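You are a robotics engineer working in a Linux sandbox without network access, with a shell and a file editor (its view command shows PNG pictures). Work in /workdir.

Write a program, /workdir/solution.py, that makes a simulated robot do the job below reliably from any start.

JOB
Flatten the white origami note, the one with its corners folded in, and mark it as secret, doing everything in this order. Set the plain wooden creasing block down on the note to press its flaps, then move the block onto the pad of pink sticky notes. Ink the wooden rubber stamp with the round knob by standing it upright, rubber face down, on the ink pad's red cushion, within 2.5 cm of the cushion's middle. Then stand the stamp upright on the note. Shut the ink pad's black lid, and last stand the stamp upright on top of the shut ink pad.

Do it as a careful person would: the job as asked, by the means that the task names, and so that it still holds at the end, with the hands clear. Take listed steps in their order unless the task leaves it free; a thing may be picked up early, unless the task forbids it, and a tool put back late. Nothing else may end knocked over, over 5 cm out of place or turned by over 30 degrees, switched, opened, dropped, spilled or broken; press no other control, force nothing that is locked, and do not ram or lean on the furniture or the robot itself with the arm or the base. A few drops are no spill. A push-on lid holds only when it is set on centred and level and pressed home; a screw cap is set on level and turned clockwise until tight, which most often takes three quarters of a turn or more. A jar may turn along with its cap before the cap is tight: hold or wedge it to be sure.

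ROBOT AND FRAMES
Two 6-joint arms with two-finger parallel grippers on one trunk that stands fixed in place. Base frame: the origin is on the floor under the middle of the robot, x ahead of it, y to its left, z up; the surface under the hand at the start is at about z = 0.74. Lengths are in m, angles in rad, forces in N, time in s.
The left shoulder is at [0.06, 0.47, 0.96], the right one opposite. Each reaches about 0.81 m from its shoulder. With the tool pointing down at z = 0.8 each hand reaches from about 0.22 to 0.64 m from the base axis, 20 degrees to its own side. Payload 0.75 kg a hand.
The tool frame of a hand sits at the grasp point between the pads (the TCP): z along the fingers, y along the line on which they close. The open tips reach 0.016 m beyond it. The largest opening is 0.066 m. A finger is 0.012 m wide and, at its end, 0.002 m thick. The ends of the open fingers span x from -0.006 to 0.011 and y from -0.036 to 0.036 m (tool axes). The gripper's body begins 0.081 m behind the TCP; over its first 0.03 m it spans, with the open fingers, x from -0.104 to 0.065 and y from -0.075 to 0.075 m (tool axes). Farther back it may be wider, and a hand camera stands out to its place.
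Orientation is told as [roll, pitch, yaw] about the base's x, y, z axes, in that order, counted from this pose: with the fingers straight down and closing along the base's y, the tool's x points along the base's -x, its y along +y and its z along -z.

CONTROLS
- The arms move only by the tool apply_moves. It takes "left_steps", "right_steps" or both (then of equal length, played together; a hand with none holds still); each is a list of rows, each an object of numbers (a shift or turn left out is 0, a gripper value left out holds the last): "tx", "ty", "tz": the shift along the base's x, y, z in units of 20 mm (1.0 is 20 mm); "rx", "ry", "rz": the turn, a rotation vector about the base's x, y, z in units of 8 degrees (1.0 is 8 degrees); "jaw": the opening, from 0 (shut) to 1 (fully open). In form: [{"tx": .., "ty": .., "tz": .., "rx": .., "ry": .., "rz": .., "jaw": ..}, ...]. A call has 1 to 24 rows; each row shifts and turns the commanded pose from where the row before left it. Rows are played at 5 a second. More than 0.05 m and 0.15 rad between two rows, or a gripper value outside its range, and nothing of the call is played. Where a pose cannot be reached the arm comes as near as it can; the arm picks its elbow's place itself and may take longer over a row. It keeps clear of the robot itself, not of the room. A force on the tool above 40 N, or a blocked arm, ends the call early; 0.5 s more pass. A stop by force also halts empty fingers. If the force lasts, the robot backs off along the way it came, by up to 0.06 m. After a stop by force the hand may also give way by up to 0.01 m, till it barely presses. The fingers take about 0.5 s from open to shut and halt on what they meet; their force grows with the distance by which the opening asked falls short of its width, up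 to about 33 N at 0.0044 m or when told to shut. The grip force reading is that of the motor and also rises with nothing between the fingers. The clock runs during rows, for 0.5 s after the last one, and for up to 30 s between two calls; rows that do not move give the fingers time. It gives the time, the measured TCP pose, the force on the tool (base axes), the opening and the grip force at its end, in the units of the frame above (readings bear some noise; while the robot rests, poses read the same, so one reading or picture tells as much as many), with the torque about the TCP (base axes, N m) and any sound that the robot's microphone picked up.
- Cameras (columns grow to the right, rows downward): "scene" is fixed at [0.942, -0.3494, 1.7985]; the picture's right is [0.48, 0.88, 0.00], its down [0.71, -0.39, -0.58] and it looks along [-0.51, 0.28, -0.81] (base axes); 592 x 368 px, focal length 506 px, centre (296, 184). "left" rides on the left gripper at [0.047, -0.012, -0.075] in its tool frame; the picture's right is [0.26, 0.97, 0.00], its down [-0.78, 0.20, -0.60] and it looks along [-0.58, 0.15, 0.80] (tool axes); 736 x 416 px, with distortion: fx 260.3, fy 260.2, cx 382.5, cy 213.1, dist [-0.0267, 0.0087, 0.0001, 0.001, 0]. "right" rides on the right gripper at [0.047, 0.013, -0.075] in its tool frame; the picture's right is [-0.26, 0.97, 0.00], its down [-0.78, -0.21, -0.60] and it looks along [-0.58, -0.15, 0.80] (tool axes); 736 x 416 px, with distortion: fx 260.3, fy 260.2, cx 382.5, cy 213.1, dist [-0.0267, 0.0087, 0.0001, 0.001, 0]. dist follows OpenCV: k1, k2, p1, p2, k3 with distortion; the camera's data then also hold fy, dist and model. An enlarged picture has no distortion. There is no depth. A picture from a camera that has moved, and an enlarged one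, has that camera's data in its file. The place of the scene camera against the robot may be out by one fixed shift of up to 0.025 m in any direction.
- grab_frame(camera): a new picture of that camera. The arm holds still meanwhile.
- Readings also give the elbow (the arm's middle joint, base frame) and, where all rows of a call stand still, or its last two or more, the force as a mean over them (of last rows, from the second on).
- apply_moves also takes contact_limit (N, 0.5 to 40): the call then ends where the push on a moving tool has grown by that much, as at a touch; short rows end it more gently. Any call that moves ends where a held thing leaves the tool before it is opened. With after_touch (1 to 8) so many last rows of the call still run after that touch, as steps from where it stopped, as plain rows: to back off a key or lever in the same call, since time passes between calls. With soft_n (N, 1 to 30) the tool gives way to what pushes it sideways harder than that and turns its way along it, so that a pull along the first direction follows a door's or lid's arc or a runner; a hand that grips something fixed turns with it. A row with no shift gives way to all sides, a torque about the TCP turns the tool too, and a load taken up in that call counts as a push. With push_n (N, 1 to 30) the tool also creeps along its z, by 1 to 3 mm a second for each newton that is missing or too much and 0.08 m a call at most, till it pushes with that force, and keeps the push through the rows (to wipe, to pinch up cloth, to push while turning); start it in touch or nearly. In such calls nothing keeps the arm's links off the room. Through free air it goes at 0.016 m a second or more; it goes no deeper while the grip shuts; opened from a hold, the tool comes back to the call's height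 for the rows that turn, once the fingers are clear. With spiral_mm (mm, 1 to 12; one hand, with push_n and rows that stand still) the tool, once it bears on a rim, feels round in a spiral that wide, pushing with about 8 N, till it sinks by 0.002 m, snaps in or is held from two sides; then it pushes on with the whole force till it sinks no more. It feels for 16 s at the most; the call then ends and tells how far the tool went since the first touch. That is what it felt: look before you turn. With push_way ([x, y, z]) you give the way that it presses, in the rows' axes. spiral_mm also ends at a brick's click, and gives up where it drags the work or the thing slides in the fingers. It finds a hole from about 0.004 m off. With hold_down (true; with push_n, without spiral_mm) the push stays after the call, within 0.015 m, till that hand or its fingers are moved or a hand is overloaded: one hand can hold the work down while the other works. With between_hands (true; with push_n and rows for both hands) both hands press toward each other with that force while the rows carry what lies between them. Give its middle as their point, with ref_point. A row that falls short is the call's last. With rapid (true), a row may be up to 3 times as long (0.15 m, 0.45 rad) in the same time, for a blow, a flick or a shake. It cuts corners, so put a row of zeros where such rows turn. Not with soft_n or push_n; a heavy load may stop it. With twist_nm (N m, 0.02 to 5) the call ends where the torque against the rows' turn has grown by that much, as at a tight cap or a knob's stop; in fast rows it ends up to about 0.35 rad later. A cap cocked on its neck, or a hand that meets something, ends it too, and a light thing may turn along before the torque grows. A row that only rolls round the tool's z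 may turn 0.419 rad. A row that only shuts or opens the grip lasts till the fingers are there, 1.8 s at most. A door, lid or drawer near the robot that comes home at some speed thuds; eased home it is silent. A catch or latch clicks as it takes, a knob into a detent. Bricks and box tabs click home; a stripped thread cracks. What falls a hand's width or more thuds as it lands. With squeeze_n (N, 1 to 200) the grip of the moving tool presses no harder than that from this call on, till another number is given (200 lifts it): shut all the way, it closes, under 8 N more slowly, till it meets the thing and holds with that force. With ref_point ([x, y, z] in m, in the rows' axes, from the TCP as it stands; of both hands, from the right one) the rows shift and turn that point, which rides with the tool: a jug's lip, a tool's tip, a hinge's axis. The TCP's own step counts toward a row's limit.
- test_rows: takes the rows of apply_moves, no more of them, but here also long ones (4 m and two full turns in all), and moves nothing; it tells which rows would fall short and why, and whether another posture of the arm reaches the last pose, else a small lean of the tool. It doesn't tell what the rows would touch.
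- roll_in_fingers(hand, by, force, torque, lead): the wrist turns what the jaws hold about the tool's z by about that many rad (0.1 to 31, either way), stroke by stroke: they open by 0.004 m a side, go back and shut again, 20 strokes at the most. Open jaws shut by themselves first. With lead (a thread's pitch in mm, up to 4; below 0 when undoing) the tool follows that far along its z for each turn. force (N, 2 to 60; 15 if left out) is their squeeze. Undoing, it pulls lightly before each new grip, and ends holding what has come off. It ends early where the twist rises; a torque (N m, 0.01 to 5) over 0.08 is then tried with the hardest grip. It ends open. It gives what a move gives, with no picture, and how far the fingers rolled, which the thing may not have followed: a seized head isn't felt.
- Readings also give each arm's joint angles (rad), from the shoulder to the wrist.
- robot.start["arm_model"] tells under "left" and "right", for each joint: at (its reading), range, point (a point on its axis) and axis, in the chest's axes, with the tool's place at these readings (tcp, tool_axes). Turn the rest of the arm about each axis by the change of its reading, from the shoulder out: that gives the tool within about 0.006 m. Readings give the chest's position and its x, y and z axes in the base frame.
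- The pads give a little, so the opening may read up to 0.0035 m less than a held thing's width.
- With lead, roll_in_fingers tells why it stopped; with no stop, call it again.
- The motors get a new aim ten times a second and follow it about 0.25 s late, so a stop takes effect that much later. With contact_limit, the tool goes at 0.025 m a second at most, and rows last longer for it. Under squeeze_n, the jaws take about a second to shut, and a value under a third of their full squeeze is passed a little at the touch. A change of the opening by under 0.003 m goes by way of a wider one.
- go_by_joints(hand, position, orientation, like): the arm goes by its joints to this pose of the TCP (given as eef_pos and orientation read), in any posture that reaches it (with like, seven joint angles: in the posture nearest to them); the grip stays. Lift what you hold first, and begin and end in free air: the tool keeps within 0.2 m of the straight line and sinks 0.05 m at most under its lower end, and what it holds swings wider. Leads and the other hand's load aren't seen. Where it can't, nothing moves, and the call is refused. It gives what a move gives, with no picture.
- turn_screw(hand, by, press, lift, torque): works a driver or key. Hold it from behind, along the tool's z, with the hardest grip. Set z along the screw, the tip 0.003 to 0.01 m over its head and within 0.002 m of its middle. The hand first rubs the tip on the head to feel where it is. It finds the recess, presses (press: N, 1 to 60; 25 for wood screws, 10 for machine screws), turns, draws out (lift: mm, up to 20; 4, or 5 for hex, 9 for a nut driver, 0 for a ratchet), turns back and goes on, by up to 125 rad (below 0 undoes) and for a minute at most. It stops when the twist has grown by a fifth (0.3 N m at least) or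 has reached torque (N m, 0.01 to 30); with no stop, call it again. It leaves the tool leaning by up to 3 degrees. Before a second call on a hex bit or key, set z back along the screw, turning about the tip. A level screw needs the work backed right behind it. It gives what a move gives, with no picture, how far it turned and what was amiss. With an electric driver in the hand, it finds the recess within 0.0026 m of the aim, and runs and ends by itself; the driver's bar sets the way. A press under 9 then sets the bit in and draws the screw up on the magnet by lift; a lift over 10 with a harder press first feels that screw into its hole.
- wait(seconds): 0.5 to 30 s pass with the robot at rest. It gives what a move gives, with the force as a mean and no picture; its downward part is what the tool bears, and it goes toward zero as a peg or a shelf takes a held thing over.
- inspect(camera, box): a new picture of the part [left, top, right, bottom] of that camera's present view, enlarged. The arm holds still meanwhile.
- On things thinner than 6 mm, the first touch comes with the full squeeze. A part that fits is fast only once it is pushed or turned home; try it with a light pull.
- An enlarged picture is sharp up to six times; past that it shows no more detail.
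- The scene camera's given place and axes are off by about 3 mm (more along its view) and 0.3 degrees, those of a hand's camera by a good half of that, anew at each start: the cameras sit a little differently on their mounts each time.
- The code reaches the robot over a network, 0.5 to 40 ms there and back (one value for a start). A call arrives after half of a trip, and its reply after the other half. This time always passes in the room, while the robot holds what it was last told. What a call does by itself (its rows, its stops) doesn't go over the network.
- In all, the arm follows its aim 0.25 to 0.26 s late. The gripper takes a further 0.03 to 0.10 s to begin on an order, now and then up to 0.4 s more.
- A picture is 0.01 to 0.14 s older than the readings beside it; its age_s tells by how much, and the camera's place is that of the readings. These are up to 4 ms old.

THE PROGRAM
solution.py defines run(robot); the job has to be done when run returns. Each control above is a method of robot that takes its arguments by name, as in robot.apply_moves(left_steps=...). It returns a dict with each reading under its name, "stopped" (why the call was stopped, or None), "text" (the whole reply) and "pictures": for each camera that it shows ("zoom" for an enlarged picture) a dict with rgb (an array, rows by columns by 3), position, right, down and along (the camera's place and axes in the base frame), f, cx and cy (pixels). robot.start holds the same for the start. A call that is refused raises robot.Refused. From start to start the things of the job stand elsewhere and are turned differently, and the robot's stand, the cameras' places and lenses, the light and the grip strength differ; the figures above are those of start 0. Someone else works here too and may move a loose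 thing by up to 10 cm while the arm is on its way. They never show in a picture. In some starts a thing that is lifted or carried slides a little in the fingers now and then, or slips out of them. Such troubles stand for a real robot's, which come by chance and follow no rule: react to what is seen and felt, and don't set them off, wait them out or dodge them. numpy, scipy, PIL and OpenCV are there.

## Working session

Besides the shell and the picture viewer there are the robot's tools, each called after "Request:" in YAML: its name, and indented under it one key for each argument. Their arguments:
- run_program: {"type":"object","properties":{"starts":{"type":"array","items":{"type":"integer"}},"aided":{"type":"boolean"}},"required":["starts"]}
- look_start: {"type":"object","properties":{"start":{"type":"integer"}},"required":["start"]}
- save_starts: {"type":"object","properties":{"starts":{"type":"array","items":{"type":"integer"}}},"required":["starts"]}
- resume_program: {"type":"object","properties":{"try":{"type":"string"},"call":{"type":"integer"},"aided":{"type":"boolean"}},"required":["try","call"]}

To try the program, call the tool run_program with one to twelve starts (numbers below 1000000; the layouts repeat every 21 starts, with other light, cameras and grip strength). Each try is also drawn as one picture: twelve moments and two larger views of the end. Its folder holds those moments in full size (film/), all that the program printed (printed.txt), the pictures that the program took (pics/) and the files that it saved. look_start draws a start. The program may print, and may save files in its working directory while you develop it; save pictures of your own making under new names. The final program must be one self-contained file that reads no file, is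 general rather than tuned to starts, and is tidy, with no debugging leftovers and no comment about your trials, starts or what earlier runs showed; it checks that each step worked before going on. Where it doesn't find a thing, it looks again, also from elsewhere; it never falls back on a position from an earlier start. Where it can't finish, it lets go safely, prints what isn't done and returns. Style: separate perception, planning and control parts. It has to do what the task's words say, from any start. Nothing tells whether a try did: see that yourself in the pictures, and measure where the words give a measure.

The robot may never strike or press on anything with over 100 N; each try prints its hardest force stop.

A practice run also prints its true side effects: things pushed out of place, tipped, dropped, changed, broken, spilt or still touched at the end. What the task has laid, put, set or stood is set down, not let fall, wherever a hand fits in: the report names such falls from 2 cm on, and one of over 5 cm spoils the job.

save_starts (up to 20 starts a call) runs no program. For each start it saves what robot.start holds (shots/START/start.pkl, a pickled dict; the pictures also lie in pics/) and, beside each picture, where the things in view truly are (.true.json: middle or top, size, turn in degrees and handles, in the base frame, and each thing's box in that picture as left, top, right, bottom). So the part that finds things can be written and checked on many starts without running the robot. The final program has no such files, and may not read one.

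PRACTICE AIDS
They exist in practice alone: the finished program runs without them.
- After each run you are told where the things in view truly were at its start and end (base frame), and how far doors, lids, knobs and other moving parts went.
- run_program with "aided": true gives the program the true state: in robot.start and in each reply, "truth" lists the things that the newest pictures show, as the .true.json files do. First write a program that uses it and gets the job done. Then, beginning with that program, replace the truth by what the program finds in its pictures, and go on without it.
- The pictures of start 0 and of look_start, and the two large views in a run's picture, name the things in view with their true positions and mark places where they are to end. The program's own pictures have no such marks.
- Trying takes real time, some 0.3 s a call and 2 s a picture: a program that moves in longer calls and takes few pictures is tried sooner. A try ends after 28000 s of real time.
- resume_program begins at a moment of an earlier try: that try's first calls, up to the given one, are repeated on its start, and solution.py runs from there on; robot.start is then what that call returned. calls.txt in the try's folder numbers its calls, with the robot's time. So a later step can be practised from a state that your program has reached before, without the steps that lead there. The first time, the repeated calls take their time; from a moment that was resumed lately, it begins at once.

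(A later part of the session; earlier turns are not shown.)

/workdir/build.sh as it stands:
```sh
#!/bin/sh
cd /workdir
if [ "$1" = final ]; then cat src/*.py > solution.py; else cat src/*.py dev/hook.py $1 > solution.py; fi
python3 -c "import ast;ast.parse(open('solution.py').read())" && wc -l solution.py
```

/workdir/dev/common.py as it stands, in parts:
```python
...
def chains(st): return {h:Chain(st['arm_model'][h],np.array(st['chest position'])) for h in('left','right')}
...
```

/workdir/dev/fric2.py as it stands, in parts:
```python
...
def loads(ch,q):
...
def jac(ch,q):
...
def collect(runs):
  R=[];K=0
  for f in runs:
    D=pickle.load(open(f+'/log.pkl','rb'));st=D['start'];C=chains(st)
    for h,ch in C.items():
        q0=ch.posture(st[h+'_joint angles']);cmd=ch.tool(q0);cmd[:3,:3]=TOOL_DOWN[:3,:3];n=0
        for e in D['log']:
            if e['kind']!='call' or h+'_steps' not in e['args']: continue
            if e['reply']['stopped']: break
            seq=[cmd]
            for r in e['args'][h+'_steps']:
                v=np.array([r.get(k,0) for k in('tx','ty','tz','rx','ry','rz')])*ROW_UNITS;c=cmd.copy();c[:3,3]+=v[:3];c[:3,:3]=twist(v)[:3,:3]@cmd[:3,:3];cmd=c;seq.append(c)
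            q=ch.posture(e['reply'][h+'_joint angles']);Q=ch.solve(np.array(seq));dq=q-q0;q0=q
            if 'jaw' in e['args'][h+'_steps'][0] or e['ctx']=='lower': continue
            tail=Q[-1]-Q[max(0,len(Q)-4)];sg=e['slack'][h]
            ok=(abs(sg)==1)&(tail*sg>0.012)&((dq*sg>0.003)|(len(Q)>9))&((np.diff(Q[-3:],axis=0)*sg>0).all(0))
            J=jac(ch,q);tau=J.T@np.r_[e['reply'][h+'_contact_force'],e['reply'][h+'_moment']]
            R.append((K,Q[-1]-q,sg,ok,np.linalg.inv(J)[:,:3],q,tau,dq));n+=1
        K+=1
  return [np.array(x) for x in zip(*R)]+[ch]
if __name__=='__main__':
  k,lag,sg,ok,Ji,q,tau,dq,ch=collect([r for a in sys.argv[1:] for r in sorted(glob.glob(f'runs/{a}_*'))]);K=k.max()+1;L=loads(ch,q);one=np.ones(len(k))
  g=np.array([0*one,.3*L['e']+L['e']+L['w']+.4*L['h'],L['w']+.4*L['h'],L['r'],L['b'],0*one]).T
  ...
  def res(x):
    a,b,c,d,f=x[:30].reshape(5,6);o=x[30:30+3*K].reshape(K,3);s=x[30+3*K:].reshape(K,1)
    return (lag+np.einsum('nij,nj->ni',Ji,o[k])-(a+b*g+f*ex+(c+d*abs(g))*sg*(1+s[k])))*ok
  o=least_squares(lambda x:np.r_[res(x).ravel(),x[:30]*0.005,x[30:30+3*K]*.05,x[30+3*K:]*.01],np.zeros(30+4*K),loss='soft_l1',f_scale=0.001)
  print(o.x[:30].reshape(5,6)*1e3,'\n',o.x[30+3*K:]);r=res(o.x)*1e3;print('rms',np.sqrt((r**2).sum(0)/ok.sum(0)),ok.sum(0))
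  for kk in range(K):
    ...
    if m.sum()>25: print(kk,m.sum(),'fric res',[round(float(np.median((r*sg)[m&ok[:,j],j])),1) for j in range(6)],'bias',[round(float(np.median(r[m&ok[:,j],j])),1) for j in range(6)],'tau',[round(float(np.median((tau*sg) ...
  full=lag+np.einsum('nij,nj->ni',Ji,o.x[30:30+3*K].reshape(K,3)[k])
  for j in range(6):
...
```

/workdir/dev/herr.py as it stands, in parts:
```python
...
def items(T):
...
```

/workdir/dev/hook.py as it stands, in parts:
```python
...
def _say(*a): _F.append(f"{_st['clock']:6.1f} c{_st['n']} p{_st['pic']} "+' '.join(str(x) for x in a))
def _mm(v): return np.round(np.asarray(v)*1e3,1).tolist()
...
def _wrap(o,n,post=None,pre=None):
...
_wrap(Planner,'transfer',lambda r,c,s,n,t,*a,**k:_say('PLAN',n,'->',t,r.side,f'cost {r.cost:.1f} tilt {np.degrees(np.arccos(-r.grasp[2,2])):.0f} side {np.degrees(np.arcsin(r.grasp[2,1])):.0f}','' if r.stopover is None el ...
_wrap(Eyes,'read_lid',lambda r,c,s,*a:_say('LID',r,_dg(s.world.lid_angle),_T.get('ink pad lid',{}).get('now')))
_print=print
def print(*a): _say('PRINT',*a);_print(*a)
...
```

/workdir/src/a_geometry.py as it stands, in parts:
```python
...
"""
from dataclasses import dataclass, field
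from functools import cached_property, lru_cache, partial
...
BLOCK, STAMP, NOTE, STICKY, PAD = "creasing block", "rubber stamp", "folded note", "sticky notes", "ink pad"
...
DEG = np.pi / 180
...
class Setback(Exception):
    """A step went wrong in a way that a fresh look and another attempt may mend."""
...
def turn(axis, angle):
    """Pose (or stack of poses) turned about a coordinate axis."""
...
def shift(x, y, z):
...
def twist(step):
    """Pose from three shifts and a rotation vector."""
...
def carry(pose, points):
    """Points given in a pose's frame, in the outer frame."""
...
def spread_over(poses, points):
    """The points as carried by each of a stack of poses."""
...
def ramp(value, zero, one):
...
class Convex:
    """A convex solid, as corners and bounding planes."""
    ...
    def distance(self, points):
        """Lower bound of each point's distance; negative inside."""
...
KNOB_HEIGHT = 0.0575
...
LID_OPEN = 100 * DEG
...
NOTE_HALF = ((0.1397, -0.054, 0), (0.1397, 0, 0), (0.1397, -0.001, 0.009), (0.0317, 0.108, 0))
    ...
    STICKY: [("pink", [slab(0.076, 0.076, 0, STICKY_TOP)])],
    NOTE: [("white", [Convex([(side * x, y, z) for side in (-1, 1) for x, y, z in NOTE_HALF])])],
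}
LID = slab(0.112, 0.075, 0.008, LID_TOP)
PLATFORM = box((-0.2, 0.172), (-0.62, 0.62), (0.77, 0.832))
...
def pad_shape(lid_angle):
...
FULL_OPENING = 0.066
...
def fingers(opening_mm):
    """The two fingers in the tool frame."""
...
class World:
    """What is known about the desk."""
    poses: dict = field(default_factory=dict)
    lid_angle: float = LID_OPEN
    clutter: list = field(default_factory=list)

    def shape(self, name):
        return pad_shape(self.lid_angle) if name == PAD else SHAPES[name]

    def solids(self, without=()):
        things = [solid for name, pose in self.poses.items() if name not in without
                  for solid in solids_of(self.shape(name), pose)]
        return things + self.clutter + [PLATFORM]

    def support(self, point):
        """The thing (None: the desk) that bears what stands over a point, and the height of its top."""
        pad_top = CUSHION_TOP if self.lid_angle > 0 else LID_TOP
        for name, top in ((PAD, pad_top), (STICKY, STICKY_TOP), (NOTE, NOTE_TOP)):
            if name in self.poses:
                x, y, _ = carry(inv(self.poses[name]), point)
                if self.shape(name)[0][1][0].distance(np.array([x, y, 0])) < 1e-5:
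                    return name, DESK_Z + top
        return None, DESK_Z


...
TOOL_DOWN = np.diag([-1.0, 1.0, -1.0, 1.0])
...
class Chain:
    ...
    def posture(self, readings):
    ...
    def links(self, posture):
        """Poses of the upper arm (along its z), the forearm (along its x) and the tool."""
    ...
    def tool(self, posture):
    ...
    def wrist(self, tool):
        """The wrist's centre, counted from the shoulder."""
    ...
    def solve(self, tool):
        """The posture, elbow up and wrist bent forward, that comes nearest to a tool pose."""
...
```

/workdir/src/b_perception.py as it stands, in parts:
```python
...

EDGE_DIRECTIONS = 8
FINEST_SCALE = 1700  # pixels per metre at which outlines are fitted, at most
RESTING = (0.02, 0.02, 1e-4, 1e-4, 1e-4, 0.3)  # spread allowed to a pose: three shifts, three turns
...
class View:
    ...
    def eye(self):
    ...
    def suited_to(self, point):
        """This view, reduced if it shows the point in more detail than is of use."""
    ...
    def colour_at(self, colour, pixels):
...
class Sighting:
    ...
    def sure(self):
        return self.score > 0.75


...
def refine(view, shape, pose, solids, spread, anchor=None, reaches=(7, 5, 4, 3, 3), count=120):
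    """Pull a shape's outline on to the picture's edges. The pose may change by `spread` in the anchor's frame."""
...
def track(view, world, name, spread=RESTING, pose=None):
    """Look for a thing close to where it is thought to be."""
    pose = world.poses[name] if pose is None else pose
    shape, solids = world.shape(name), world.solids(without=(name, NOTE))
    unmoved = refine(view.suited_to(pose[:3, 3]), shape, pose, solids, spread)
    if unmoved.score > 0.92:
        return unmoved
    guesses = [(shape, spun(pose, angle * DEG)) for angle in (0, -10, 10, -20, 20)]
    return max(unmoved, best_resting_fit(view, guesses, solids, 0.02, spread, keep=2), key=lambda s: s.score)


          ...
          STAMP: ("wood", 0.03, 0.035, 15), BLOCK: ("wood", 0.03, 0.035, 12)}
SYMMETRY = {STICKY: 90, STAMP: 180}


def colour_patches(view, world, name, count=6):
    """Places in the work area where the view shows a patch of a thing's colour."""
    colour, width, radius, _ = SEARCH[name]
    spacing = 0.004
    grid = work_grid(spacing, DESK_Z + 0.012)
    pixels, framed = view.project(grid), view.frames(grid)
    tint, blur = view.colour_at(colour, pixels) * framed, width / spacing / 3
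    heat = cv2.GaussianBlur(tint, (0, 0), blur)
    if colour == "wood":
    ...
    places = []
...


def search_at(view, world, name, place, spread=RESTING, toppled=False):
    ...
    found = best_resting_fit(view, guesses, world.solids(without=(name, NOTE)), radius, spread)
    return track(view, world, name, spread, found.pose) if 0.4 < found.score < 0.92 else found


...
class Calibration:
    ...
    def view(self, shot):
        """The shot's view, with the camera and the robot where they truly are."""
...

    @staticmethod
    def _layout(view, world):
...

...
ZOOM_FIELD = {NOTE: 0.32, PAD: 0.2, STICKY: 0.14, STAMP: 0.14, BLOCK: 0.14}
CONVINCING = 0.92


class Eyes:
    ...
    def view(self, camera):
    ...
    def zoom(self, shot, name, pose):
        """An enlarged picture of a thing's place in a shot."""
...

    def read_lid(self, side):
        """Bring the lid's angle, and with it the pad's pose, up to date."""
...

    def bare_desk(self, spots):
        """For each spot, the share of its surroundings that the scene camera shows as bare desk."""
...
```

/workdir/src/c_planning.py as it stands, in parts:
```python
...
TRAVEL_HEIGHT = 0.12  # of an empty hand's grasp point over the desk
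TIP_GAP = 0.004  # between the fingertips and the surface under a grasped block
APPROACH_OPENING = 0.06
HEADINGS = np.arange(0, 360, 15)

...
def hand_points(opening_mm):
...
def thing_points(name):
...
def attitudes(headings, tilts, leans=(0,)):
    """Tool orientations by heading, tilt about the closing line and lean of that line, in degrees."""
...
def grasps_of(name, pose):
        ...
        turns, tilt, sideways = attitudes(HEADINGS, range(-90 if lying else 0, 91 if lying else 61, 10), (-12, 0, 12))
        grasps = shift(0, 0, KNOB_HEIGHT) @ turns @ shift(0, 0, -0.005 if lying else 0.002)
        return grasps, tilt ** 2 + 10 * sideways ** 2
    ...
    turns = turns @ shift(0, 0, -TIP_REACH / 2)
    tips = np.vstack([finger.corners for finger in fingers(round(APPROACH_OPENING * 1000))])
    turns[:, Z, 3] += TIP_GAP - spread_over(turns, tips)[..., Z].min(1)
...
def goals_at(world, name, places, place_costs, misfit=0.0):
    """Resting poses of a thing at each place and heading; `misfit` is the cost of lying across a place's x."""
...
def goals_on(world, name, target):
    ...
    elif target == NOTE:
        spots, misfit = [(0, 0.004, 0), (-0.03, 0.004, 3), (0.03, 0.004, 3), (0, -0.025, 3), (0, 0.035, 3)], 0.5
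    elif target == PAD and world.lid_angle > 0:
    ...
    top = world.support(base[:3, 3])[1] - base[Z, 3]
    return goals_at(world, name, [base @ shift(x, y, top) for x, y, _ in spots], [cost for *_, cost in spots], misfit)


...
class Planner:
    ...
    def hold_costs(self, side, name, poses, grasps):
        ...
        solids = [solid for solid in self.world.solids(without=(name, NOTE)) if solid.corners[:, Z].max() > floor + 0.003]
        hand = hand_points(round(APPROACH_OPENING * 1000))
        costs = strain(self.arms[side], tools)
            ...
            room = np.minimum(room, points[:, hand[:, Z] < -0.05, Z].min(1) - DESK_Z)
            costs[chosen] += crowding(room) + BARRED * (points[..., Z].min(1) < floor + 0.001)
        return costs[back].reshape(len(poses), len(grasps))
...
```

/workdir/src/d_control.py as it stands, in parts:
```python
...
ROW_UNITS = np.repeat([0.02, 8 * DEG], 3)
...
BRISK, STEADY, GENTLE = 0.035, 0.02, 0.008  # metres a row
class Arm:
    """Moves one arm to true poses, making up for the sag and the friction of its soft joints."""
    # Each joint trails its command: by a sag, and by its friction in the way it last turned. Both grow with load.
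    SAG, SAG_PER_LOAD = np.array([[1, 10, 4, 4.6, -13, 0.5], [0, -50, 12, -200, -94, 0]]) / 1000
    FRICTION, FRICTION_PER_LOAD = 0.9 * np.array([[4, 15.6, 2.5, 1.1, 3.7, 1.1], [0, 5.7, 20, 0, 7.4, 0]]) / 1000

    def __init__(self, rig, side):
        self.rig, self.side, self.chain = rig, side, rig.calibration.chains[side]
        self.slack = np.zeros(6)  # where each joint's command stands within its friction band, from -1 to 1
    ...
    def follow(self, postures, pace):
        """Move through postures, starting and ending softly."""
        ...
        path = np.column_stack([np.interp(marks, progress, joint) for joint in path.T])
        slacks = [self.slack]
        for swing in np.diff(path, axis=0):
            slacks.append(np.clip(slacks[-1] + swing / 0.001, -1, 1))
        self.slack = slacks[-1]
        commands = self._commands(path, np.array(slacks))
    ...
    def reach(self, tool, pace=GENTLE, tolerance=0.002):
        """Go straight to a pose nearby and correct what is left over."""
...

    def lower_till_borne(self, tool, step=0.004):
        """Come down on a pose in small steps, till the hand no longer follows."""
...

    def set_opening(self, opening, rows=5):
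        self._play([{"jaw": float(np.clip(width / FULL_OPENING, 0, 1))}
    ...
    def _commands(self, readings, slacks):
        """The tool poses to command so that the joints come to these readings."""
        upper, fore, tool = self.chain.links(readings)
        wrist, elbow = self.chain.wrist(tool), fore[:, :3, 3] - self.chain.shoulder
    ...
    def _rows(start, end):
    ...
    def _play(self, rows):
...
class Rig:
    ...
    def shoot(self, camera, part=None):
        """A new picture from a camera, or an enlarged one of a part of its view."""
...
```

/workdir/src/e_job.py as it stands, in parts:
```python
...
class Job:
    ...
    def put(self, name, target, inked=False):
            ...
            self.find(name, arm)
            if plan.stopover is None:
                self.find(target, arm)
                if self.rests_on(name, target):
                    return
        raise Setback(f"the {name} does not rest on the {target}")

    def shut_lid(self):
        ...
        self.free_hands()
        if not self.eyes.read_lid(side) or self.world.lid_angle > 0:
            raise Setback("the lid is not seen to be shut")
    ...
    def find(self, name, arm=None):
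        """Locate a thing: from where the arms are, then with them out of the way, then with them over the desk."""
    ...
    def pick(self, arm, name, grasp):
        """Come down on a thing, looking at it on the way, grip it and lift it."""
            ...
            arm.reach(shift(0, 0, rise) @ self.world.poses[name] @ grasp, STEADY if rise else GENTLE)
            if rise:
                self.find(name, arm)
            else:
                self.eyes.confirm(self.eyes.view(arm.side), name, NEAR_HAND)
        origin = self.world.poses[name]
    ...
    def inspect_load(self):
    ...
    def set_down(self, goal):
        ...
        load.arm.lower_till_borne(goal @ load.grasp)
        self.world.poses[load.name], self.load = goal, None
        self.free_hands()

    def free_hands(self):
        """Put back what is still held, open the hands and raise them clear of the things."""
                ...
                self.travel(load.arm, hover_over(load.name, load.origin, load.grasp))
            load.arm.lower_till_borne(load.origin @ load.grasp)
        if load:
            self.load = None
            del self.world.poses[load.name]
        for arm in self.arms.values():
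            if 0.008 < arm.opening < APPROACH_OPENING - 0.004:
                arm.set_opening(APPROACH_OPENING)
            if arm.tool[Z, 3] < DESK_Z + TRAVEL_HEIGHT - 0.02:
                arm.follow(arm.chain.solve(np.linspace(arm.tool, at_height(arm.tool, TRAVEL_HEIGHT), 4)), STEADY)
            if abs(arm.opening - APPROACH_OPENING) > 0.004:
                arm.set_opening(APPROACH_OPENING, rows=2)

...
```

```bash
cd /workdir && cat > /tmp/a.py <<'E'
import sys;sys.path.insert(0,'dev')
from fric2 import *
k,lag,sg,ok,Ji,q,tau,dq,ch=collect(['runs/005_start0'])
np.set_printoptions(precision=1)
f=lambda v:' '.join(f'{x:5.0f}' for x in v)
for i in np.flatnonzero(k==1)[:66]: print('dq',f(dq[i]*1e3),'|',''.join('+' if s==1 else '-' if s==-1 else '.' for s in sg[i]),'lag',f(lag[i]*1e3),'| tau',' '.join(f'{x:5.1f}' for x in tau[i]))
E
python3 /tmp/a.py
```

```text
dq  -525  -311   330     0   -24  -691 | --+.+- lag    -3   -22    16    -3   -12     0 | tau   0.1  -0.2  -4.4   0.2  -2.6   0.1
dq   162   726  -895    14   165 -1628 | ++-.+- lag     5    -6    12    -5   -25    -0 | tau  -0.4   2.1   6.1  -0.1   4.0   0.0
dq   712  -117   207   166   -26  2839 | ++-+++ lag     4     2     1     5    -7     4 | tau   0.3   1.9   5.7  -0.4   3.2  -0.0
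dq  -279  -365   515  -177  -218 -1218 | --+--- lag     2   -27    16    -5   -19     4 | tau  -0.1  -0.1  -4.8   0.1  -3.0   0.1
dq  -449   466  -293   381   -84  1185 | -+++-- lag    -5    10     5    13    -8    -7 | tau  -0.1  -2.2  -2.0   0.3  -0.2  -0.0
dq    -2   119    47    35  -152   -68 | .+++-- lag    -1    12     0     6    -7    -5 | tau  -0.5  -2.2  -1.8   0.3  -0.1   0.0
dq     6    80     2     5   -68   -26 | .+.+-- lag    -1     9    -5    11    -9   -12 | tau  -0.1  -0.9   1.1   0.0   1.4   0.1
dq    -6     0    -9     9    -7    -7 | ---+-- lag    -6   -27    -9    10    -5   -13 | tau   0.3   3.7   2.6  -0.6   0.0  -0.0
dq     2    -1     9    -4     6    -2 | .-+.+- lag    -1   -28     1    11     1   -12 | tau  -1.2   0.9  -4.2   0.2  -3.6  -0.0
dq     0    -2    -3     2     1     0 | .--+.. lag    -4   -28   -11    13    -6   -11 | tau   0.5   3.9   2.7  -0.5   0.2  -0.0
dq     0   -66    -4   -31    85    45 | .---++ lag    -3   -31   -12     8     5    -6 | tau   0.1   3.8   2.3  -0.5  -0.3   0.0
dq   470    27   -94  -360   255 -1154 | ++--+- lag     7     8   -13    -7    -2     4 | tau  -0.0   0.9   4.4   0.0   2.6   0.1
dq   148    30   -54  -103    77  -319 | ++--+- lag     7    10   -13    -8    -4     7 | tau  -0.6   1.8   5.8   0.0   3.2   0.1
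dq   -49    44   -65    95    52   -86 | -+-++- lag     1     7   -13    -3    -2     2 | tau   0.1   2.0   5.8  -0.1   3.2   0.0
dq     0  -152   -38     0   216     0 | .--.++ lag     3   -36    -5    -4    -8     8 | tau  -0.1   3.2   1.6  -0.1  -0.8  -0.0
dq    70   -80    92  -130  -112   131 | +-+--+ lag     7   -32     8   -12   -14    20 | tau   0.2  -0.0  -4.9  -0.1  -3.5  -0.0
dq     3   101    42   -12  -148    42 | +++--+ lag     7    10     6    -7   -16    21 | tau   0.3  -2.2  -1.9   0.0  -0.1  -0.0
dq     0    11     2     4    -3     9 | ++.+-. lag     8     9    -7    -3   -15    11 | tau  -0.2  -0.5   2.0  -0.1   2.0  -0.1
dq     4    64     7     0   -81     5 | +++--+ lag     5    12     0    -9   -11    11 | tau  -0.1  -2.3  -1.9  -0.1  -0.1  -0.0
dq    -2     2     2    -9     0     0 | -+.-+. lag    -2    12   -10    -6     1    10 | tau  -0.1  -0.5   1.9   0.2   1.4  -0.0
dq     8   -70   -14     2    93     0 | +--++- lag     4   -35    -7    -4    -7     5 | tau  -0.3   3.8   2.0   0.0  -0.6  -0.0
dq  -240   182  -381    17   207  -298 | -+-++- lag    -0     5   -13    -4    -1     2 | tau  -0.2   2.4   6.2   0.2   4.1   0.1
dq   -21    33   -52    45    54   -47 | -+-++- lag     2     1    -5    -3   -11     2 | tau   0.1   2.3   5.8   0.1   3.9   0.0
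dq    -2  -147   -49     0   202   -16 | .--.+- lag     1   -42    -1    -4    -9    -1 | tau  -0.1   3.9   2.1   0.0  -0.5   0.0
dq  -190  -475   874   718 -1096  -605 | +-++-- lag     7   -30    10     7   -26    -4 | tau  -1.9   0.8  -4.1   0.2  -2.4  -0.0
dq     5   129    51   195  -134  -243 | ++++-- lag     3    13     4    12   -27    -7 | tau  -0.3  -2.9  -2.5   0.4  -0.2  -0.0
dq    -9    14    -7    12   -14    -7 | -+-+-- lag     1    10    -8     7   -16    -2 | tau   0.8  -0.2   3.4  -0.3   1.4   0.1
dq     9     0     0   -19    14    18 | +-.-++ lag     5   -26    -2    19   -12   -15 | tau  -1.0   3.3   0.6  -0.2  -1.0   0.0
dq    -7    -1     0    14     0   -18 | --.+-- lag     1   -27     5    21   -21   -13 | tau  -0.6   1.8  -2.6   0.2  -1.3  -0.0
dq     9    87    -4   143   -58  -155 | ++-+-- lag     4    12   -10    29   -15   -26 | tau   0.1  -0.6   3.2  -0.4   1.6   0.0
dq   -11     7     0    25     6   -32 | -+-++- lag     3    11   -13    11    -9    -4 | tau   1.2  -1.1   2.3  -0.3   1.1  -0.0
dq    11     0    -7   -35     0    44 | +.--.+ lag     6     6    -9    26   -17   -25 | tau   0.4  -0.0   3.4  -0.4   1.3   0.0
dq    -5  -101    16  -164    67   168 | --+-++ lag    -3   -29     4    15    -5    -9 | tau  -0.8   2.3  -2.8   0.3  -2.2   0.0
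dq   457   497 -1014  -579   267  1140 | ++--++ lag     5     4   -27   -11     5    16 | tau   0.6   2.0   5.8  -0.2   4.0   0.0
dq   -11    -3    21    -5    17    31 | --+-++ lag     1   -48     2    -7    -5    17 | tau  -0.8   1.6  -3.8  -0.0  -4.0  -0.1
dq     6   -18    16     3   -12     9 | +-++-+ lag     6   -46    -3    -6   -10    11 | tau  -1.2   1.2  -4.0  -0.1  -3.6  -0.1
dq     2  -127   -52   -45   196    69 | .---++ lag     3   -56     6    -4   -15     4 | tau  -0.3   5.5   3.3  -0.4   0.6  -0.0
dq  -236   -86   204  -984   501  1770 | -++-++ lag    -2     6    -2    -4     4    15 | tau   0.1  -1.8  -0.7  -0.2  -0.0  -0.0
dq     9    47    23     0   -59    70 | +++.-+ lag     3     7     1     1   -10    15 | tau   0.6  -3.1  -2.3  -1.0  -0.2  -0.1
dq     7    68    12    -6   -49    66 | +++--+ lag     3     9    -9     1    -5    10 | tau  -0.2  -2.4  -1.0  -0.7   0.6  -0.0
dq    -9   -67   -33    16    68   -70 | ---++- lag    -3   -50     3     2   -10    11 | tau   0.8   4.1   1.9   1.0  -0.8   0.0
dq    79    96  -227   735  -688 -1818 | ++-+-- lag     4    -4    -8   -11   -16     9 | tau  -0.1   1.4   5.3  -0.1   4.2  -0.1
dq     8    25   -28    38   -52  -119 | ++-+-- lag     6    -4    -7   -11   -20    18 | tau   0.6   1.3   5.1  -0.0   4.0  -0.1
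dq     2     3    21   -52   -28    21 | +++--+ lag     4    -5     6    -9   -15    13 | tau  -0.1  -3.0  -1.1   0.0   0.2   0.0
dq     0   -75   -16     0   114    -2 | .--++- lag     2   -53    -2   -10   -11    16 | tau   0.3   6.0   3.5   0.1   0.9   0.0
dq    -2    -4   -29    21    42   325 | ---+++ lag     1   -50   -10   -13    -1    22 | tau   0.9   5.2   2.3   0.0   0.2  -0.1
dq    -7    21   -13    37   -18   -53 | -+-+-- lag    -1    -4     1     0   -16    -1 | tau   0.4  -1.2   1.5  -0.0   1.9  -0.0
dq    -2    18    13    18    -7   -28 | -+++-- lag    -1    -8     8    -4   -11     4 | tau   1.0  -4.8  -3.7   0.2  -1.4  -0.1
dq     0    -4   -16    -2    13     0 | .---++ lag     0   -43    -1    -7   -10    10 | tau   0.5   5.5   4.3   0.1   1.7   0.1
dq     0     2    17     0   -20     0 | .-+--+ lag     1   -46     7   -10    -7    14 | tau   0.0  -0.7  -5.0   0.1  -3.8   0.0
dq     4    50   -15    -9   -50    16 | ++---+ lag     5    -2     0   -10   -10    16 | tau  -0.7  -3.4  -2.5  -0.0  -0.8  -0.0
dq    -2     9    24   -12    -4    11 | -++--+ lag    -3    -0    -2     1    -6     5 | tau  -0.3  -3.7  -3.0   0.0  -1.1   0.0
dq    -2     7   -37    14    18    -7 | -+-++- lag    -1    -6     2     1   -13     0 | tau   0.4   0.9   5.0  -0.1   3.7  -0.1
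dq     2     2    34     2   -26   -11 | .-+--- lag     6   -51     6    -6   -11     8 | tau  -0.7   0.5  -4.7  -0.0  -3.7   0.0
dq     0    -4   -30    13    17   -15 | .+--+. lag     4    -7   -19   -20     3    23 | tau   0.7   2.3   5.2  -0.0   3.4  -0.0
dq     0     0   -12   -17    10    13 | .+--++ lag     1     2   -15   -17    -1    26 | tau   0.9   1.9   5.5   0.1   3.9   0.1
dq    -2     7    14    -2   -10     7 | .+++-+ lag     1     4    -9   -11    -3    22 | tau  -0.5  -4.4  -3.4   0.0  -1.3   0.0
dq     2     7   -23     0    12     4 | .+-++- lag     6    -1   -14    -7    -1    11 | tau  -0.3   2.1   5.6  -0.1   3.9   0.0
dq     3   -58    36   -36    35    54 | +-+-++ lag     6   -48    -9   -18     2    23 | tau  -1.3   3.7  -0.4  -0.2  -1.8   0.0
dq  -450  -543   969   951   138 -1698 | .+++-- lag    -2   -37    12    18   -13   -15 | tau  -1.4   1.7  -3.6   0.6  -3.0  -0.0
dq    -2     7    12    23   -14   -30 | .+++-- lag     0     8     6    16   -20   -15 | tau  -0.3  -2.5  -2.4   0.6  -0.0  -0.0
dq    23    26    -3   -20   -26   -27 | ++---- lag     3     5   -10     2   -14    -6 | tau   1.0  -0.1   3.4  -0.5   2.2   0.1
dq     3  -138    -2  -147    77   192 | .---++ lag     2   -34   -10     3    -5    -1 | tau  -0.3   4.4   2.9  -0.8  -0.4   0.0
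dq  -244  -691   234  -923   588  1696 | --+-++ lag    -0   -20    10    -7    -6    11 | tau   0.4  -0.1  -3.8   0.4  -2.9   0.0
dq    11   725  -881     5   150 -1752 | ++--+- lag     2    -9     9    -3   -22     0 | tau   0.1   2.3   6.2  -0.1   4.1   0.0
dq   706  -149   246   176   -61  3178 | ++-+++ lag     1     4    -6     8    -6     2 | tau   0.7   1.5   5.4  -0.4   3.3  -0.0
```

```bash
cd /workdir && sed -i 's/;cmd\[:3,:3\]=TOOL_DOWN\[:3,:3\];n=0/;n=0/' dev/fric2.py && python3 dev/fric2.py 005 006 | grep -v 'lag~tau' | sed 's/tau.*//'
```

```text
[[   3.5    28.67  -13.43   10.06   -6.27   -2.58]
 [  -0.    -78.15   13.94  159.8     4.28   -0.  ]
 [   1.08   11.05   20.59    9.77    3.85    1.84]
 [  -0.     19.89  -42.77  -99.04   -0.18   -0.  ]
 [  -0.      0.     -0.   -175.66 -103.97   72.12]] 
 [-0.12 -0.03  0.09  0.04 -0.11 -0.01 -0.26  0.01  0.24  0.  ]
rms [ 6.95  6.67 11.89 17.36 12.01 13.87] [135 221 211 132 243 192]
1 68 fric res [-2.2, 0.4, -2.6, 0.1, -0.5, 1.3] bias [-6.3, 0.1, 2.6, -15.5, -1.5, 2.0] 
2 89 fric res [-0.9, -0.4, 0.3, 1.7, -1.5, 1.4] bias [3.8, 0.9, -0.7, 10.6, -0.8, -11.5] 
3 49 fric res [0.0, 0.3, -0.6, 11.4, 0.9, -1.8] bias [-1.6, -0.6, -0.8, -6.4, 0.9, 3.3] 
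```

```bash
cd /workdir && python3 - <<'E'
p='dev/fric2.py';s=open(p).read()
s=s.replace("cmd=ch.tool(q0);n=0","cmd=ch.tool(q0);cmd[:3,:3]=TOOL_DOWN[:3,:3];n=0")
s=s.replace("np.linalg.inv(J)[:,:3]","np.c_[np.linalg.inv(J)[:,:3],np.linalg.inv(J)[:,3:]@cmd[:3,:3]]").replace("3*K","6*K").replace("4*K","7*K").replace("reshape(K,3)","reshape(K,6)")
s=s.replace("print('rms'","print(o.x[30:30+6*K].reshape(K,6)[:8]*1e3);print('rms'")
s=s[:s.index("  full=lag")]
open(p,'w').write(s)
E
python3 dev/fric2.py 005 006 | sed 's/tau.*//'
```

```text
[[  0.13   2.17  -2.95   0.47   2.24  11.03]
 [  0.   -48.62 -22.32 -37.82 -12.3   -0.  ]
 [  3.31   7.09  12.52   2.33   4.9    3.92]
 [ -0.    27.28 -12.21   8.99  -6.88   0.  ]
 [ -0.     0.    -0.   -13.1   -6.12 141.77]] 
 [-0.05 -0.03 -0.07 -0.05  0.07 -0.06 -0.    0.01  0.13  0.06]
[[ 1.62 -0.44 10.07  5.85 -2.56 13.88]
 [ 0.62  0.79  6.47 -5.   -4.88  6.24]
 [-0.62 -0.46 11.64  8.8  -6.04 12.36]
 [ 0.56 -0.2   6.71 -7.53 -5.54 10.04]
 [ 0.89 -0.27  9.62  5.52 -1.79 13.69]
 [ 1.09  1.19  6.77 -4.44 -5.22  5.61]
 [-0.61  0.87 10.28  5.61 -5.21 12.51]
 [-0.07  0.64  6.56 -4.47 -2.4   4.19]]
rms [2.2  3.33 5.79 4.14 4.38 4.99] [136 221 210 134 244 195]
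1 68 fric res [-0.3, 0.2, -0.4, -0.2, 1.1, 0.2] bias [1.0, 0.8, 0.3, -0.1, 0.9, 0.1] 
2 89 fric res [-0.5, 0.7, 0.0, 0.4, -0.7, -0.6] bias [0.0, -0.9, -0.1, -1.0, -0.5, -0.0] 
3 49 fric res [0.3, 0.2, -0.6, -0.1, -1.6, 1.5] bias [-0.5, -0.1, 0.9, -0.6, 1.1, -0.0] 
```

```bash
cd /workdir && cat > dev/fric3.py <<'E'
from fric2 import *
k,lag,sg,ok,Ji,q,tau,dq,ch=collect([r for a in sys.argv[1:] for r in sorted(glob.glob(f'runs/{a}_*'))]);L=loads(ch,q);one=np.ones(len(k))
g=np.array([0*one,.3*L['e']+L['e']+L['w']+.4*L['h'],L['w']+.4*L['h'],L['r'],L['b'],0*one]).T
i=np.flatnonzero((k[1:]==k[:-1])&(abs(q[1:]-dq[1:]-q[:-1]).max(1)<0.0025))+1
J=np.array([jac(ch,x) for x in q[i]])*np.array([1,1,1,.07,.07,.07])[:,None]
lag=lag+Ji@np.array([0.5,0,8,0,-4,0])*1e-3
def res(x):
    a,b,c,d=x.reshape(4,6);m=lag-(a+b*g+(c+d*abs(g))*sg);return np.einsum('nij,nj->ni',J,m[i]-m[i-1])*1e3
x0=np.r_[Arm.SAG,Arm.SAG_PER_LOAD,Arm.FRICTION,Arm.FRICTION_PER_LOAD]
o=least_squares(lambda x:np.r_[res(x).ravel(),x*np.repeat([100,20,30,60],6)],x0,loss='soft_l1')
small=abs(dq[i]).max(1)<0.05
print(len(i),small.sum());print(o.x.reshape(4,6)*1e3)
for x in (x0,o.x): r=res(x);print(np.sqrt((r**2).mean(0)),np.sqrt((r[small]**2).mean(0)))
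E
python3 dev/fric3.py 005 006
```

```text
231 57
[[  0.     0.     0.     0.     0.     0.  ]
 [  0.   -46.27 -10.37 -43.62   0.95   0.  ]
 [  2.46  10.35   6.99   2.1    2.8    3.5 ]
 [ -0.    14.95  -0.56  10.85  12.82   0.  ]]
[1.69 1.56 3.93 0.49 0.54 0.4 ] [1.54 1.15 4.09 0.37 0.4  0.29]
[1.48 1.27 3.4  0.42 0.49 0.32] [1.22 0.88 3.68 0.33 0.39 0.28]
```

```bash
cd /workdir && cat > dev/fric4.py <<'E'
from fric2 import *
G=lambda L:np.array([0*L['e'],.3*L['e']+L['e']+L['w']+.4*L['h'],L['w']+.4*L['h'],L['r'],L['b'],L['zx']]).T
SEQ=[]
for f in [r for a in sys.argv[1:] for r in sorted(glob.glob(f'runs/{a}_*'))]:
    D=pickle.load(open(f+'/log.pkl','rb'));st=D['start'];C=chains(st)
    for h,ch in C.items():
        cmd=ch.tool(ch.posture(st[h+'_joint angles']));cmd[:3,:3]=TOOL_DOWN[:3,:3];cmd[2,3]+=.008;seq=[cmd];E=[]
        for e in D['log']:
            if e['kind']!='call' or h+'_steps' not in e['args']: continue
            if e['reply']['stopped']: break
            for r in e['args'][h+'_steps']:
                v=np.array([r.get(k,0) for k in('tx','ty','tz','rx','ry','rz')])*ROW_UNITS;c=cmd.copy();c[:3,3]+=v[:3];c[:3,:3]=twist(v)[:3,:3]@cmd[:3,:3];cmd=c;seq.append(c)
            E.append((len(seq)-1,ch.posture(e['reply'][h+'_joint angles']),not('jaw' in e['args'][h+'_steps'][0] or e['ctx']=='lower')))
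        if len(E)<15: continue
        i,q,free=map(np.array,zip(*E));Q=ch.solve(np.array(seq));J=np.array([jac(ch,x) for x in q])*np.array([1,1,1,.07,.07,.07])[:,None]
        SEQ.append((Q,G(loads(ch,Q)),i,q,free[1:]&free[:-1],J,f[5:]+h[0]))
def res1(x,s,sc=0):
    Q,g,i,q,use,J,_=s;b,c,d=x.reshape(3,6);cen=Q-b*g;w=(c+d*abs(g))*(1+sc);cur=cen[0];o=[]
    for lo,hi in zip(cen-w,cen+w): cur=np.minimum(np.maximum(cur,lo),hi);o.append(cur)
    m=np.einsum('nij,nj->ni',J,np.array(o)[i]-q);return (np.diff(m,axis=0)*1e3)[use]
res=lambda x:np.vstack([res1(x,s) for s in SEQ])
small=np.concatenate([(abs(np.diff(s[3],axis=0)).max(1)<0.05)[s[4]] for s in SEQ])
x0=np.r_[Arm.SAG_PER_LOAD,Arm.FRICTION,Arm.FRICTION_PER_LOAD]
o=least_squares(lambda x:np.r_[res(x).ravel(),x*np.repeat([20,30,60],6)],x0,loss='soft_l1',diff_step=None,max_nfev=25)
print(len(small),small.sum());print(o.x.reshape(3,6)*1e3)
for x in (x0,o.x): r=res(x);print(np.sqrt((r**2).mean(0)),np.sqrt((r[small]**2).mean(0)))
print([(s[6],round(float(min(np.arange(-.4,.41,.04),key=lambda sc:(res1(o.x,s,sc)**2).sum())),2)) for s in SEQ])
E
python3 dev/fric4.py 005 006
```

```text
208 57
[[  0.   -46.42 -24.45 -42.64 -19.06   3.93]
 [  2.38   8.25   9.27   2.06   2.17   3.03]
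 [ -0.    21.31  -9.76   2.68   3.48  -1.63]]
[1.4  1.44 3.27 0.42 0.42 0.4 ] [1.54 1.16 3.   0.3  0.27 0.29]
[1.05 0.99 1.59 0.29 0.47 0.29] [1.12 0.77 1.67 0.23 0.25 0.26]
[('005_start0r', -0.0), ('005_start5l', -0.0), ('005_start5r', -0.04), ('006_start0r', -0.0), ('006_start3r', -0.04), ('006_start4r', 0.08)]
```

```bash
cd /workdir && cat > dev/ed.py <<'E'
class Ed:
    def __init__(s,n):
        import glob;s.p=glob.glob(f'/workdir/src/{n}_*.py')[0] if len(n)==1 else n;s.s=open(s.p).read()
    def __enter__(s): return s
    def __exit__(s,t,*a):
        if t is None: open(s.p,'w').write(s.s)
    def r(s,a,b):
        assert s.s.count(a)==1,(s.s.count(a),a);s.s=s.s.replace(a,b)
    def all(s,a,b):
        assert a in s.s,a;s.s=s.s.replace(a,b)
    def between(s,a,b,new):
        assert s.s.count(a)==1,(s.s.count(a),a);i=s.s.index(a);j=s.s.index(b,i+1) if b else len(s.s);s.s=s.s[:i]+new+s.s[j:]
E
PYTHONPATH=dev python3 - <<'E'
from ed import Ed
with Ed('d') as e:
    e.between('    SAG, SAG_PER_LOAD','\n    def __init__(self, rig, side)','''    SAG_PER_LEVER = np.array([0, -46, -24, 0, 0, 0]) / 1000
    FRICTION, FRICTION_PER_LEVER = np.array([[2.3, 8, 5.5, 2, 2.3, 2.8], [0, 21, 0, 0, 0, 0]]) / 1000
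''')
    e.r('''        slacks = [self.slack]
        for swing in np.diff(path, axis=0):
            slacks.append(np.clip(slacks[-1] + swing / 0.001, -1, 1))
''','''        slacks, turning = [self.slack], np.ptp(path, axis=0) > 0.0015
        for swing in np.diff(path, axis=0):
            slacks.append(np.clip(slacks[-1] + turning * swing / 0.0007, -1, 1))
''')
    e.between('    def lower_till_borne','    def set_opening','''    def lower_till_borne(self, tool, step=0.003):
        """Come down on a pose in small steps till the hand no longer follows, then take the pressure off."""
        self.reach(shift(0, 0, 3 * step) @ tool, tolerance=0.003)
        self.follow(self.chain.solve(shift(0, 0, -2 * step) @ self.tool), GENTLE)
        surplus = 0.0
        for _ in range(10):
            height = self.tool[Z, 3]
            self.follow(self.chain.solve(shift(0, 0, -step) @ self.tool), GENTLE)
            sunk = height - self.tool[Z, 3]
            surplus = surplus + step - sunk if sunk < 0.75 * step else 0.0
            if sunk < 0.5 * step and surplus > (0.004 if height < tool[Z, 3] + step else 0.007):
                return self._play(self._rows(np.eye(4), shift(0, 0, surplus)))
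        raise Setback(f"nothing bears the {self.side} hand")

''')
    e.between('        upper, fore, tool = self.chain.links(readings)','    @staticmethod','''        _, fore, tool = self.chain.links(readings)
        outward = turn(Z, readings[:, 0])[:, :3, X]
        elbow = ((fore[:, :3, 3] - self.chain.shoulder) * outward).sum(1)
        hand = ((self.chain.wrist(tool) + 0.4 * self.chain.hand * tool[:, :3, Z]) * outward).sum(1)
        levers = np.zeros_like(readings)
        levers[:, 1], levers[:, 2] = hand + 0.3 * elbow, hand - elbow
        friction = self.FRICTION + self.FRICTION_PER_LEVER * levers
        return self.chain.tool(readings + self.SAG_PER_LEVER * levers + friction * slacks)

''')
with Ed('a') as e:
    e.r('''    NOTE: [("white", [Convex([(side * x, y, z) for side in (-1, 1) for x, y, z in NOTE_HALF])])],
}
''','''}
NOTE_SHEET = Convex([(side * x, y, z) for side in (-1, 1) for x, y, z in NOTE_HALF])
FLAP_TIP = 0.034  # the note's corner flaps cover what lies beyond this x, on the side of positive y
''')
    e.r('''    lid_angle: float = LID_OPEN
''','''    lid_angle: float = LID_OPEN
    note_colour: str = "white"
''')
    e.r('''        return pad_shape(self.lid_angle) if name''','''        if name == NOTE:
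            return [(self.note_colour, [NOTE_SHEET])]
        return pad_shape(self.lid_angle) if name''')
    e.r("dataclass, field","dataclass, field, replace")
with Ed('b') as e:
    e.between('    def read_lid','    def bare_desk','''    def read_state(self, name, side):
        """Bring the lid's angle or the note's colour up to date; False if it cannot be seen."""
        state, values = STATES[name]
        pose, solids = self.world.poses[name], self.world.solids(without=(name, NOTE))
        views = [self.view(side), self.calibration.view(self.zoom(self.shoot("scene"), name, pose))]
        scores = np.array([[refine(view.suited_to(pose[:3, 3]), replace(self.world, **{state: value}).shape(name),
                                   pose, solids, RESTING, reaches=(14, 10, 7, 5, 3)).score for view in views]
                           for value in values])
        best = scores.sum(1).argmax()
        if scores[best].max() > SURE:
            setattr(self.world, state, values[best])
        return scores[best].max() > SURE

''')
    e.r("CONVINCING = 0.92\n",'STATES = {PAD: ("lid_angle", np.arange(0, 181, 10) * DEG), NOTE: ("note_colour", ("white", "red"))}\n')
    e.r("EDGE_DIRECTIONS = 8\n","SURE, CONVINCING = 0.75, 0.92  # scores of a sighting\nEDGE_DIRECTIONS = 8\n")
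    e.r("self.score > 0.75","self.score > SURE");e.r("unmoved.score > 0.92","unmoved.score > CONVINCING");e.r("found.score < 0.92","found.score < CONVINCING")
    e.r('''    tint, blur = view.colour_at(colour, pixels) * framed, width / spacing / 3
''','''    if name in world.poses:
        framed &= norm(grid - world.poses[name][:3, 3], axis=2) < FARTHEST_MOVE + radius
    if name in (PAD, STICKY) and NOTE in world.poses:
        framed &= NOTE_SHEET.distance(carry(inv(world.poses[NOTE]), grid) * [1, 1, 0]) > 0.001
    tint, blur = view.colour_at(colour, pixels) * framed, width / spacing / 3
''')
    e.r("SYMMETRY = {STICKY: 90, STAMP: 180}\n","SYMMETRY = {STICKY: 90, STAMP: 180}\nFARTHEST_MOVE = 0.17  # from where a thing was last seen\n")
with Ed('c') as e:
    e.r("TIP_GAP = 0.004","TIP_GAP = 0.007")
    e.r("APPROACH_OPENING = 0.06\n","APPROACH_OPENING = {BLOCK: 0.05, STAMP: 0.056}\n")
    e.r("fingers(round(APPROACH_OPENING * 1000))","fingers(round(APPROACH_OPENING[BLOCK] * 1000))")
    e.r("hand_points(round(APPROACH_OPENING * 1000))","hand_points(round(APPROACH_OPENING[name] * 1000))")
    e.r("< floor + 0.001)","< floor - 0.002)")
    e.r("@ turns @ shift(0, 0, -0.005 if lying else 0.002)","@ turns @ shift(-0.003, 0, -0.005 if lying else 0.002)")
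    e.r("spots, misfit = [(0, 0.004, 0), (-0.03, 0.004, 3), (0.03, 0.004, 3), (0, -0.025, 3), (0, 0.035, 3)], 0.5","spots, misfit = [(0, 0.004, 0), (-0.02, 0.006, 1.5), (0.02, 0.006, 1.5), (0, -0.018, 1.5)], 0.0")
    e.r('''    return goals_at(world, name, [base @ shift(x, y, top) for x, y, _ in spots], [cost for *_, cost in spots], misfit)
''','''    poses, costs = goals_at(world, name, [base @ shift(x, y, top) for x, y, _ in spots], np.array(spots)[:, 2], misfit)
    return poses, costs + (snag_risk(inv(base) @ poses) if (name, target) == (STAMP, NOTE) else 0)


def snag_risk(poses):
    """Cost of the stamp's poses on the note: a flap that its foot barely covers may spring up over it."""
    foot = spread_over(poses, thing_points(STAMP))
    overlaps = [np.minimum(side * foot[..., X] - FLAP_TIP, foot[..., Y]).max(1) for side in (-1, 1)]
    return 3 * ramp(np.abs(overlaps), 0.012, 0.004).sum(0)
''')
with Ed('e') as e:
    e.r('''            if plan.stopover is None:
                self.find(target, arm)
''','''            if plan.stopover is None:
                if inked and target == NOTE:
                    self.eyes.read_state(NOTE, arm.side)
                self.find(target, arm)
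''')
    e.r("self.eyes.read_lid(side)","self.eyes.read_state(PAD, side)")
    e.r('''            if rise:
                self.find(name, arm)
''','''            if rise:
                self.find(name, arm)
                arm.set_opening(APPROACH_OPENING[name], rows=1)
''')
    e.r('''        self.world.poses[load.name], self.load = goal, None
''','''        self.world.poses[load.name], self.load = goal, None
        load.arm.set_opening(APPROACH_OPENING[load.name])
''')
    e.r('''            load.arm.lower_till_borne(load.origin @ load.grasp)
''','''            load.arm.lower_till_borne(load.origin @ load.grasp)
            load.arm.set_opening(APPROACH_OPENING[load.name])
''')
    e.r('''            if 0.008 < arm.opening < APPROACH_OPENING - 0.004:
                arm.set_opening(APPROACH_OPENING)
''','')
    e.r('''            if abs(arm.opening - APPROACH_OPENING) > 0.004:
                arm.set_opening(APPROACH_OPENING, rows=2)''','''            if arm.opening < FULL_OPENING - 0.004:
                arm.set_opening(FULL_OPENING, rows=2)''')
with Ed('/workdir/dev/hook.py') as e:
    e.r("_wrap(Eyes,'read_lid',lambda r,c,s,*a:_say('LID',r,","_wrap(Eyes,'read_state',lambda r,c,s,*a:_say('STATE',a,r,s.world.note_colour,")
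E
cat > dev/x_knob.py <<'E'
def _exp(self):
    arm=self.arms['right'];w=self.world
    for tilt,x,d,h in [(0,0,2,0),(0,3,2,0),(0,7,2,0),(0,-3,2,0),(0,3,12,0),(0,3,-6,0),(35,0,2,0),(35,3,2,0),(35,7,2,0),(35,3,12,0),(35,3,-6,0),(35,-3,12,0)]:
        p=w.poses[STAMP];hd=np.arctan2(p[1,3]+.47,p[0,3]-.06)-np.arctan2(p[1,0],p[0,0])
        g=shift(0,0,KNOB_HEIGHT+h/1e3)@attitudes([hd/DEG],[tilt])[0][0]@shift(-x/1e3,0,d/1e3)
        _say('EXP',tilt,x,d,h)
        try:
            self.pick(arm,STAMP,g);self.inspect_load();_say('EXP knob at',_mm(carry(inv(self.load.grasp),[0,0,KNOB_HEIGHT])),'op',_mm(arm.opening))
            self.set_down(self.load.origin)
        except Setback as e: _say('EXP',e);self.free_hands()
        self.find(STAMP,arm)
_steps=Job.steps
Job.steps=lambda s:[_steps(s)[0],('x',lambda:_exp(s)),_steps(s)[5]]
def _probe(r,c,s,rows):
    if s.opening<0.006 and s.tool[2,3]<0.85: s.rig.shoot('scene');_say('TRUE lid',_T['ink pad lid']['now'],_T[PAD]['centre'])
_wrap(Arm,'_play',_probe)
E
./build.sh dev/x_knob.py
```

```text
1714 solution.py
```

Request:
run_program:
  starts: [2]
  aided: true

```text
start 2: the program ran to its end; ended at 559 s after 461 calls; force stops 0; side effects: none; picture: runs/007_start2/film.png
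truly, at the start (base frame, m): creasing block middle [0.508, -0.272, 0.752], turned 65.0 degrees; folded note middle [0.283, -0.1, 0.744], its own corners [[0.296, -0.067, 0.761], [0.279, -0.134, 0.76], [0.257, -0.237, 0.752], [0.327, 0.033, 0.751]], 58% lying open; sticky notes middle [0.28, 0.154, 0.745], turned 67.0 degrees; rubber stamp middle [0.446, -0.241, 0.777], turned -135.0 degrees; ink pad middle [0.532, -0.008, 0.746], turned -21.0 degrees; ink pad lid middle [0.55, 0.038, 0.784], turned to 100.1 degrees (shut 0.0, open 178.0); pencil middle [0.367, -0.381, 0.827], turned -134.0 degrees; colored pencil middle [0.361, -0.387, 0.826], turned -135.0 degrees; colored pencil middle [0.355, -0.393, 0.827], turned -136.0 degrees; pencil pot middle [0.348, -0.374, 0.788], turned -135.0 degrees; eraser middle [0.319, -0.407, 0.749], turned -79.0 degrees; tape spool middle [0.298, -0.455, 0.784], turned -65.0 degrees; tape roll middle [0.296, -0.451, 0.783], turned -65.0 degrees; tape dispenser middle [0.297, -0.455, 0.768], turned -65.0 degrees; pen cap middle [0.251, -0.45, 0.745], turned 157.0 degrees; letter sheet middle [0.633, 0.322, 0.74], its own corners [[0.601, 0.496, 0.74], [0.457, 0.335, 0.74], [0.664, 0.148, 0.74], [0.809, 0.309, 0.74]], 100% lying open
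truly, at the end (base frame, m): creasing block middle [0.57, -0.245, 0.752], turned 62.0 degrees; folded note middle [0.283, -0.1, 0.744], its own corners [[0.296, -0.067, 0.761], [0.279, -0.134, 0.76], [0.257, -0.237, 0.752], [0.327, 0.033, 0.751]], 58% lying open; sticky notes middle [0.28, 0.154, 0.745], turned 67.0 degrees; rubber stamp middle [0.451, -0.228, 0.777], turned -142.0 degrees; ink pad middle [0.538, -0.015, 0.746], turned -21.0 degrees; ink pad lid middle [0.538, -0.015, 0.755], turned to -0.0 degrees (shut 0.0, open 178.0); colored pencil middle [0.355, -0.393, 0.827], turned -136.0 degrees; colored pencil middle [0.361, -0.387, 0.826], turned -135.0 degrees; pencil middle [0.367, -0.381, 0.827], turned -134.0 degrees; pencil pot middle [0.348, -0.374, 0.788], turned -135.0 degrees; tape spool middle [0.298, -0.455, 0.784], turned -65.0 degrees; tape roll middle [0.296, -0.451, 0.783], turned -65.0 degrees; tape dispenser middle [0.297, -0.455, 0.768], turned -65.0 degrees; eraser middle [0.319, -0.407, 0.749], turned -79.0 degrees; pen cap middle [0.251, -0.45, 0.745], turned 157.0 degrees; black pen middle [0.228, -0.504, 0.745], turned 157.0 degrees
truly, parts that move: ink pad lid turns from 0 (shut) to 178 (open) degrees: 100.1 at the start, -0 to 100.1 on the way, -0 at the end; crayon case lid turns from 0 (shut) to 115 (open) degrees: -0 at the start, -0 to -0 on the way, -0 at the end; hole punch lever turns from 0 (shut) to 27 (open) degrees: -0 at the start, -0 to -0 on the way, -0 at the end; embosser lever turns from 0 (shut) to 18 (open) degrees: -0 at the start, -0 to -0 on the way, -0 at the end
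Trying again, as the lid is not seen to be shut.
Trying again, as the lid is not seen to be shut.
Trying again, as the lid is not seen to be shut.
Trying again, as the lid is not seen to be shut.
```

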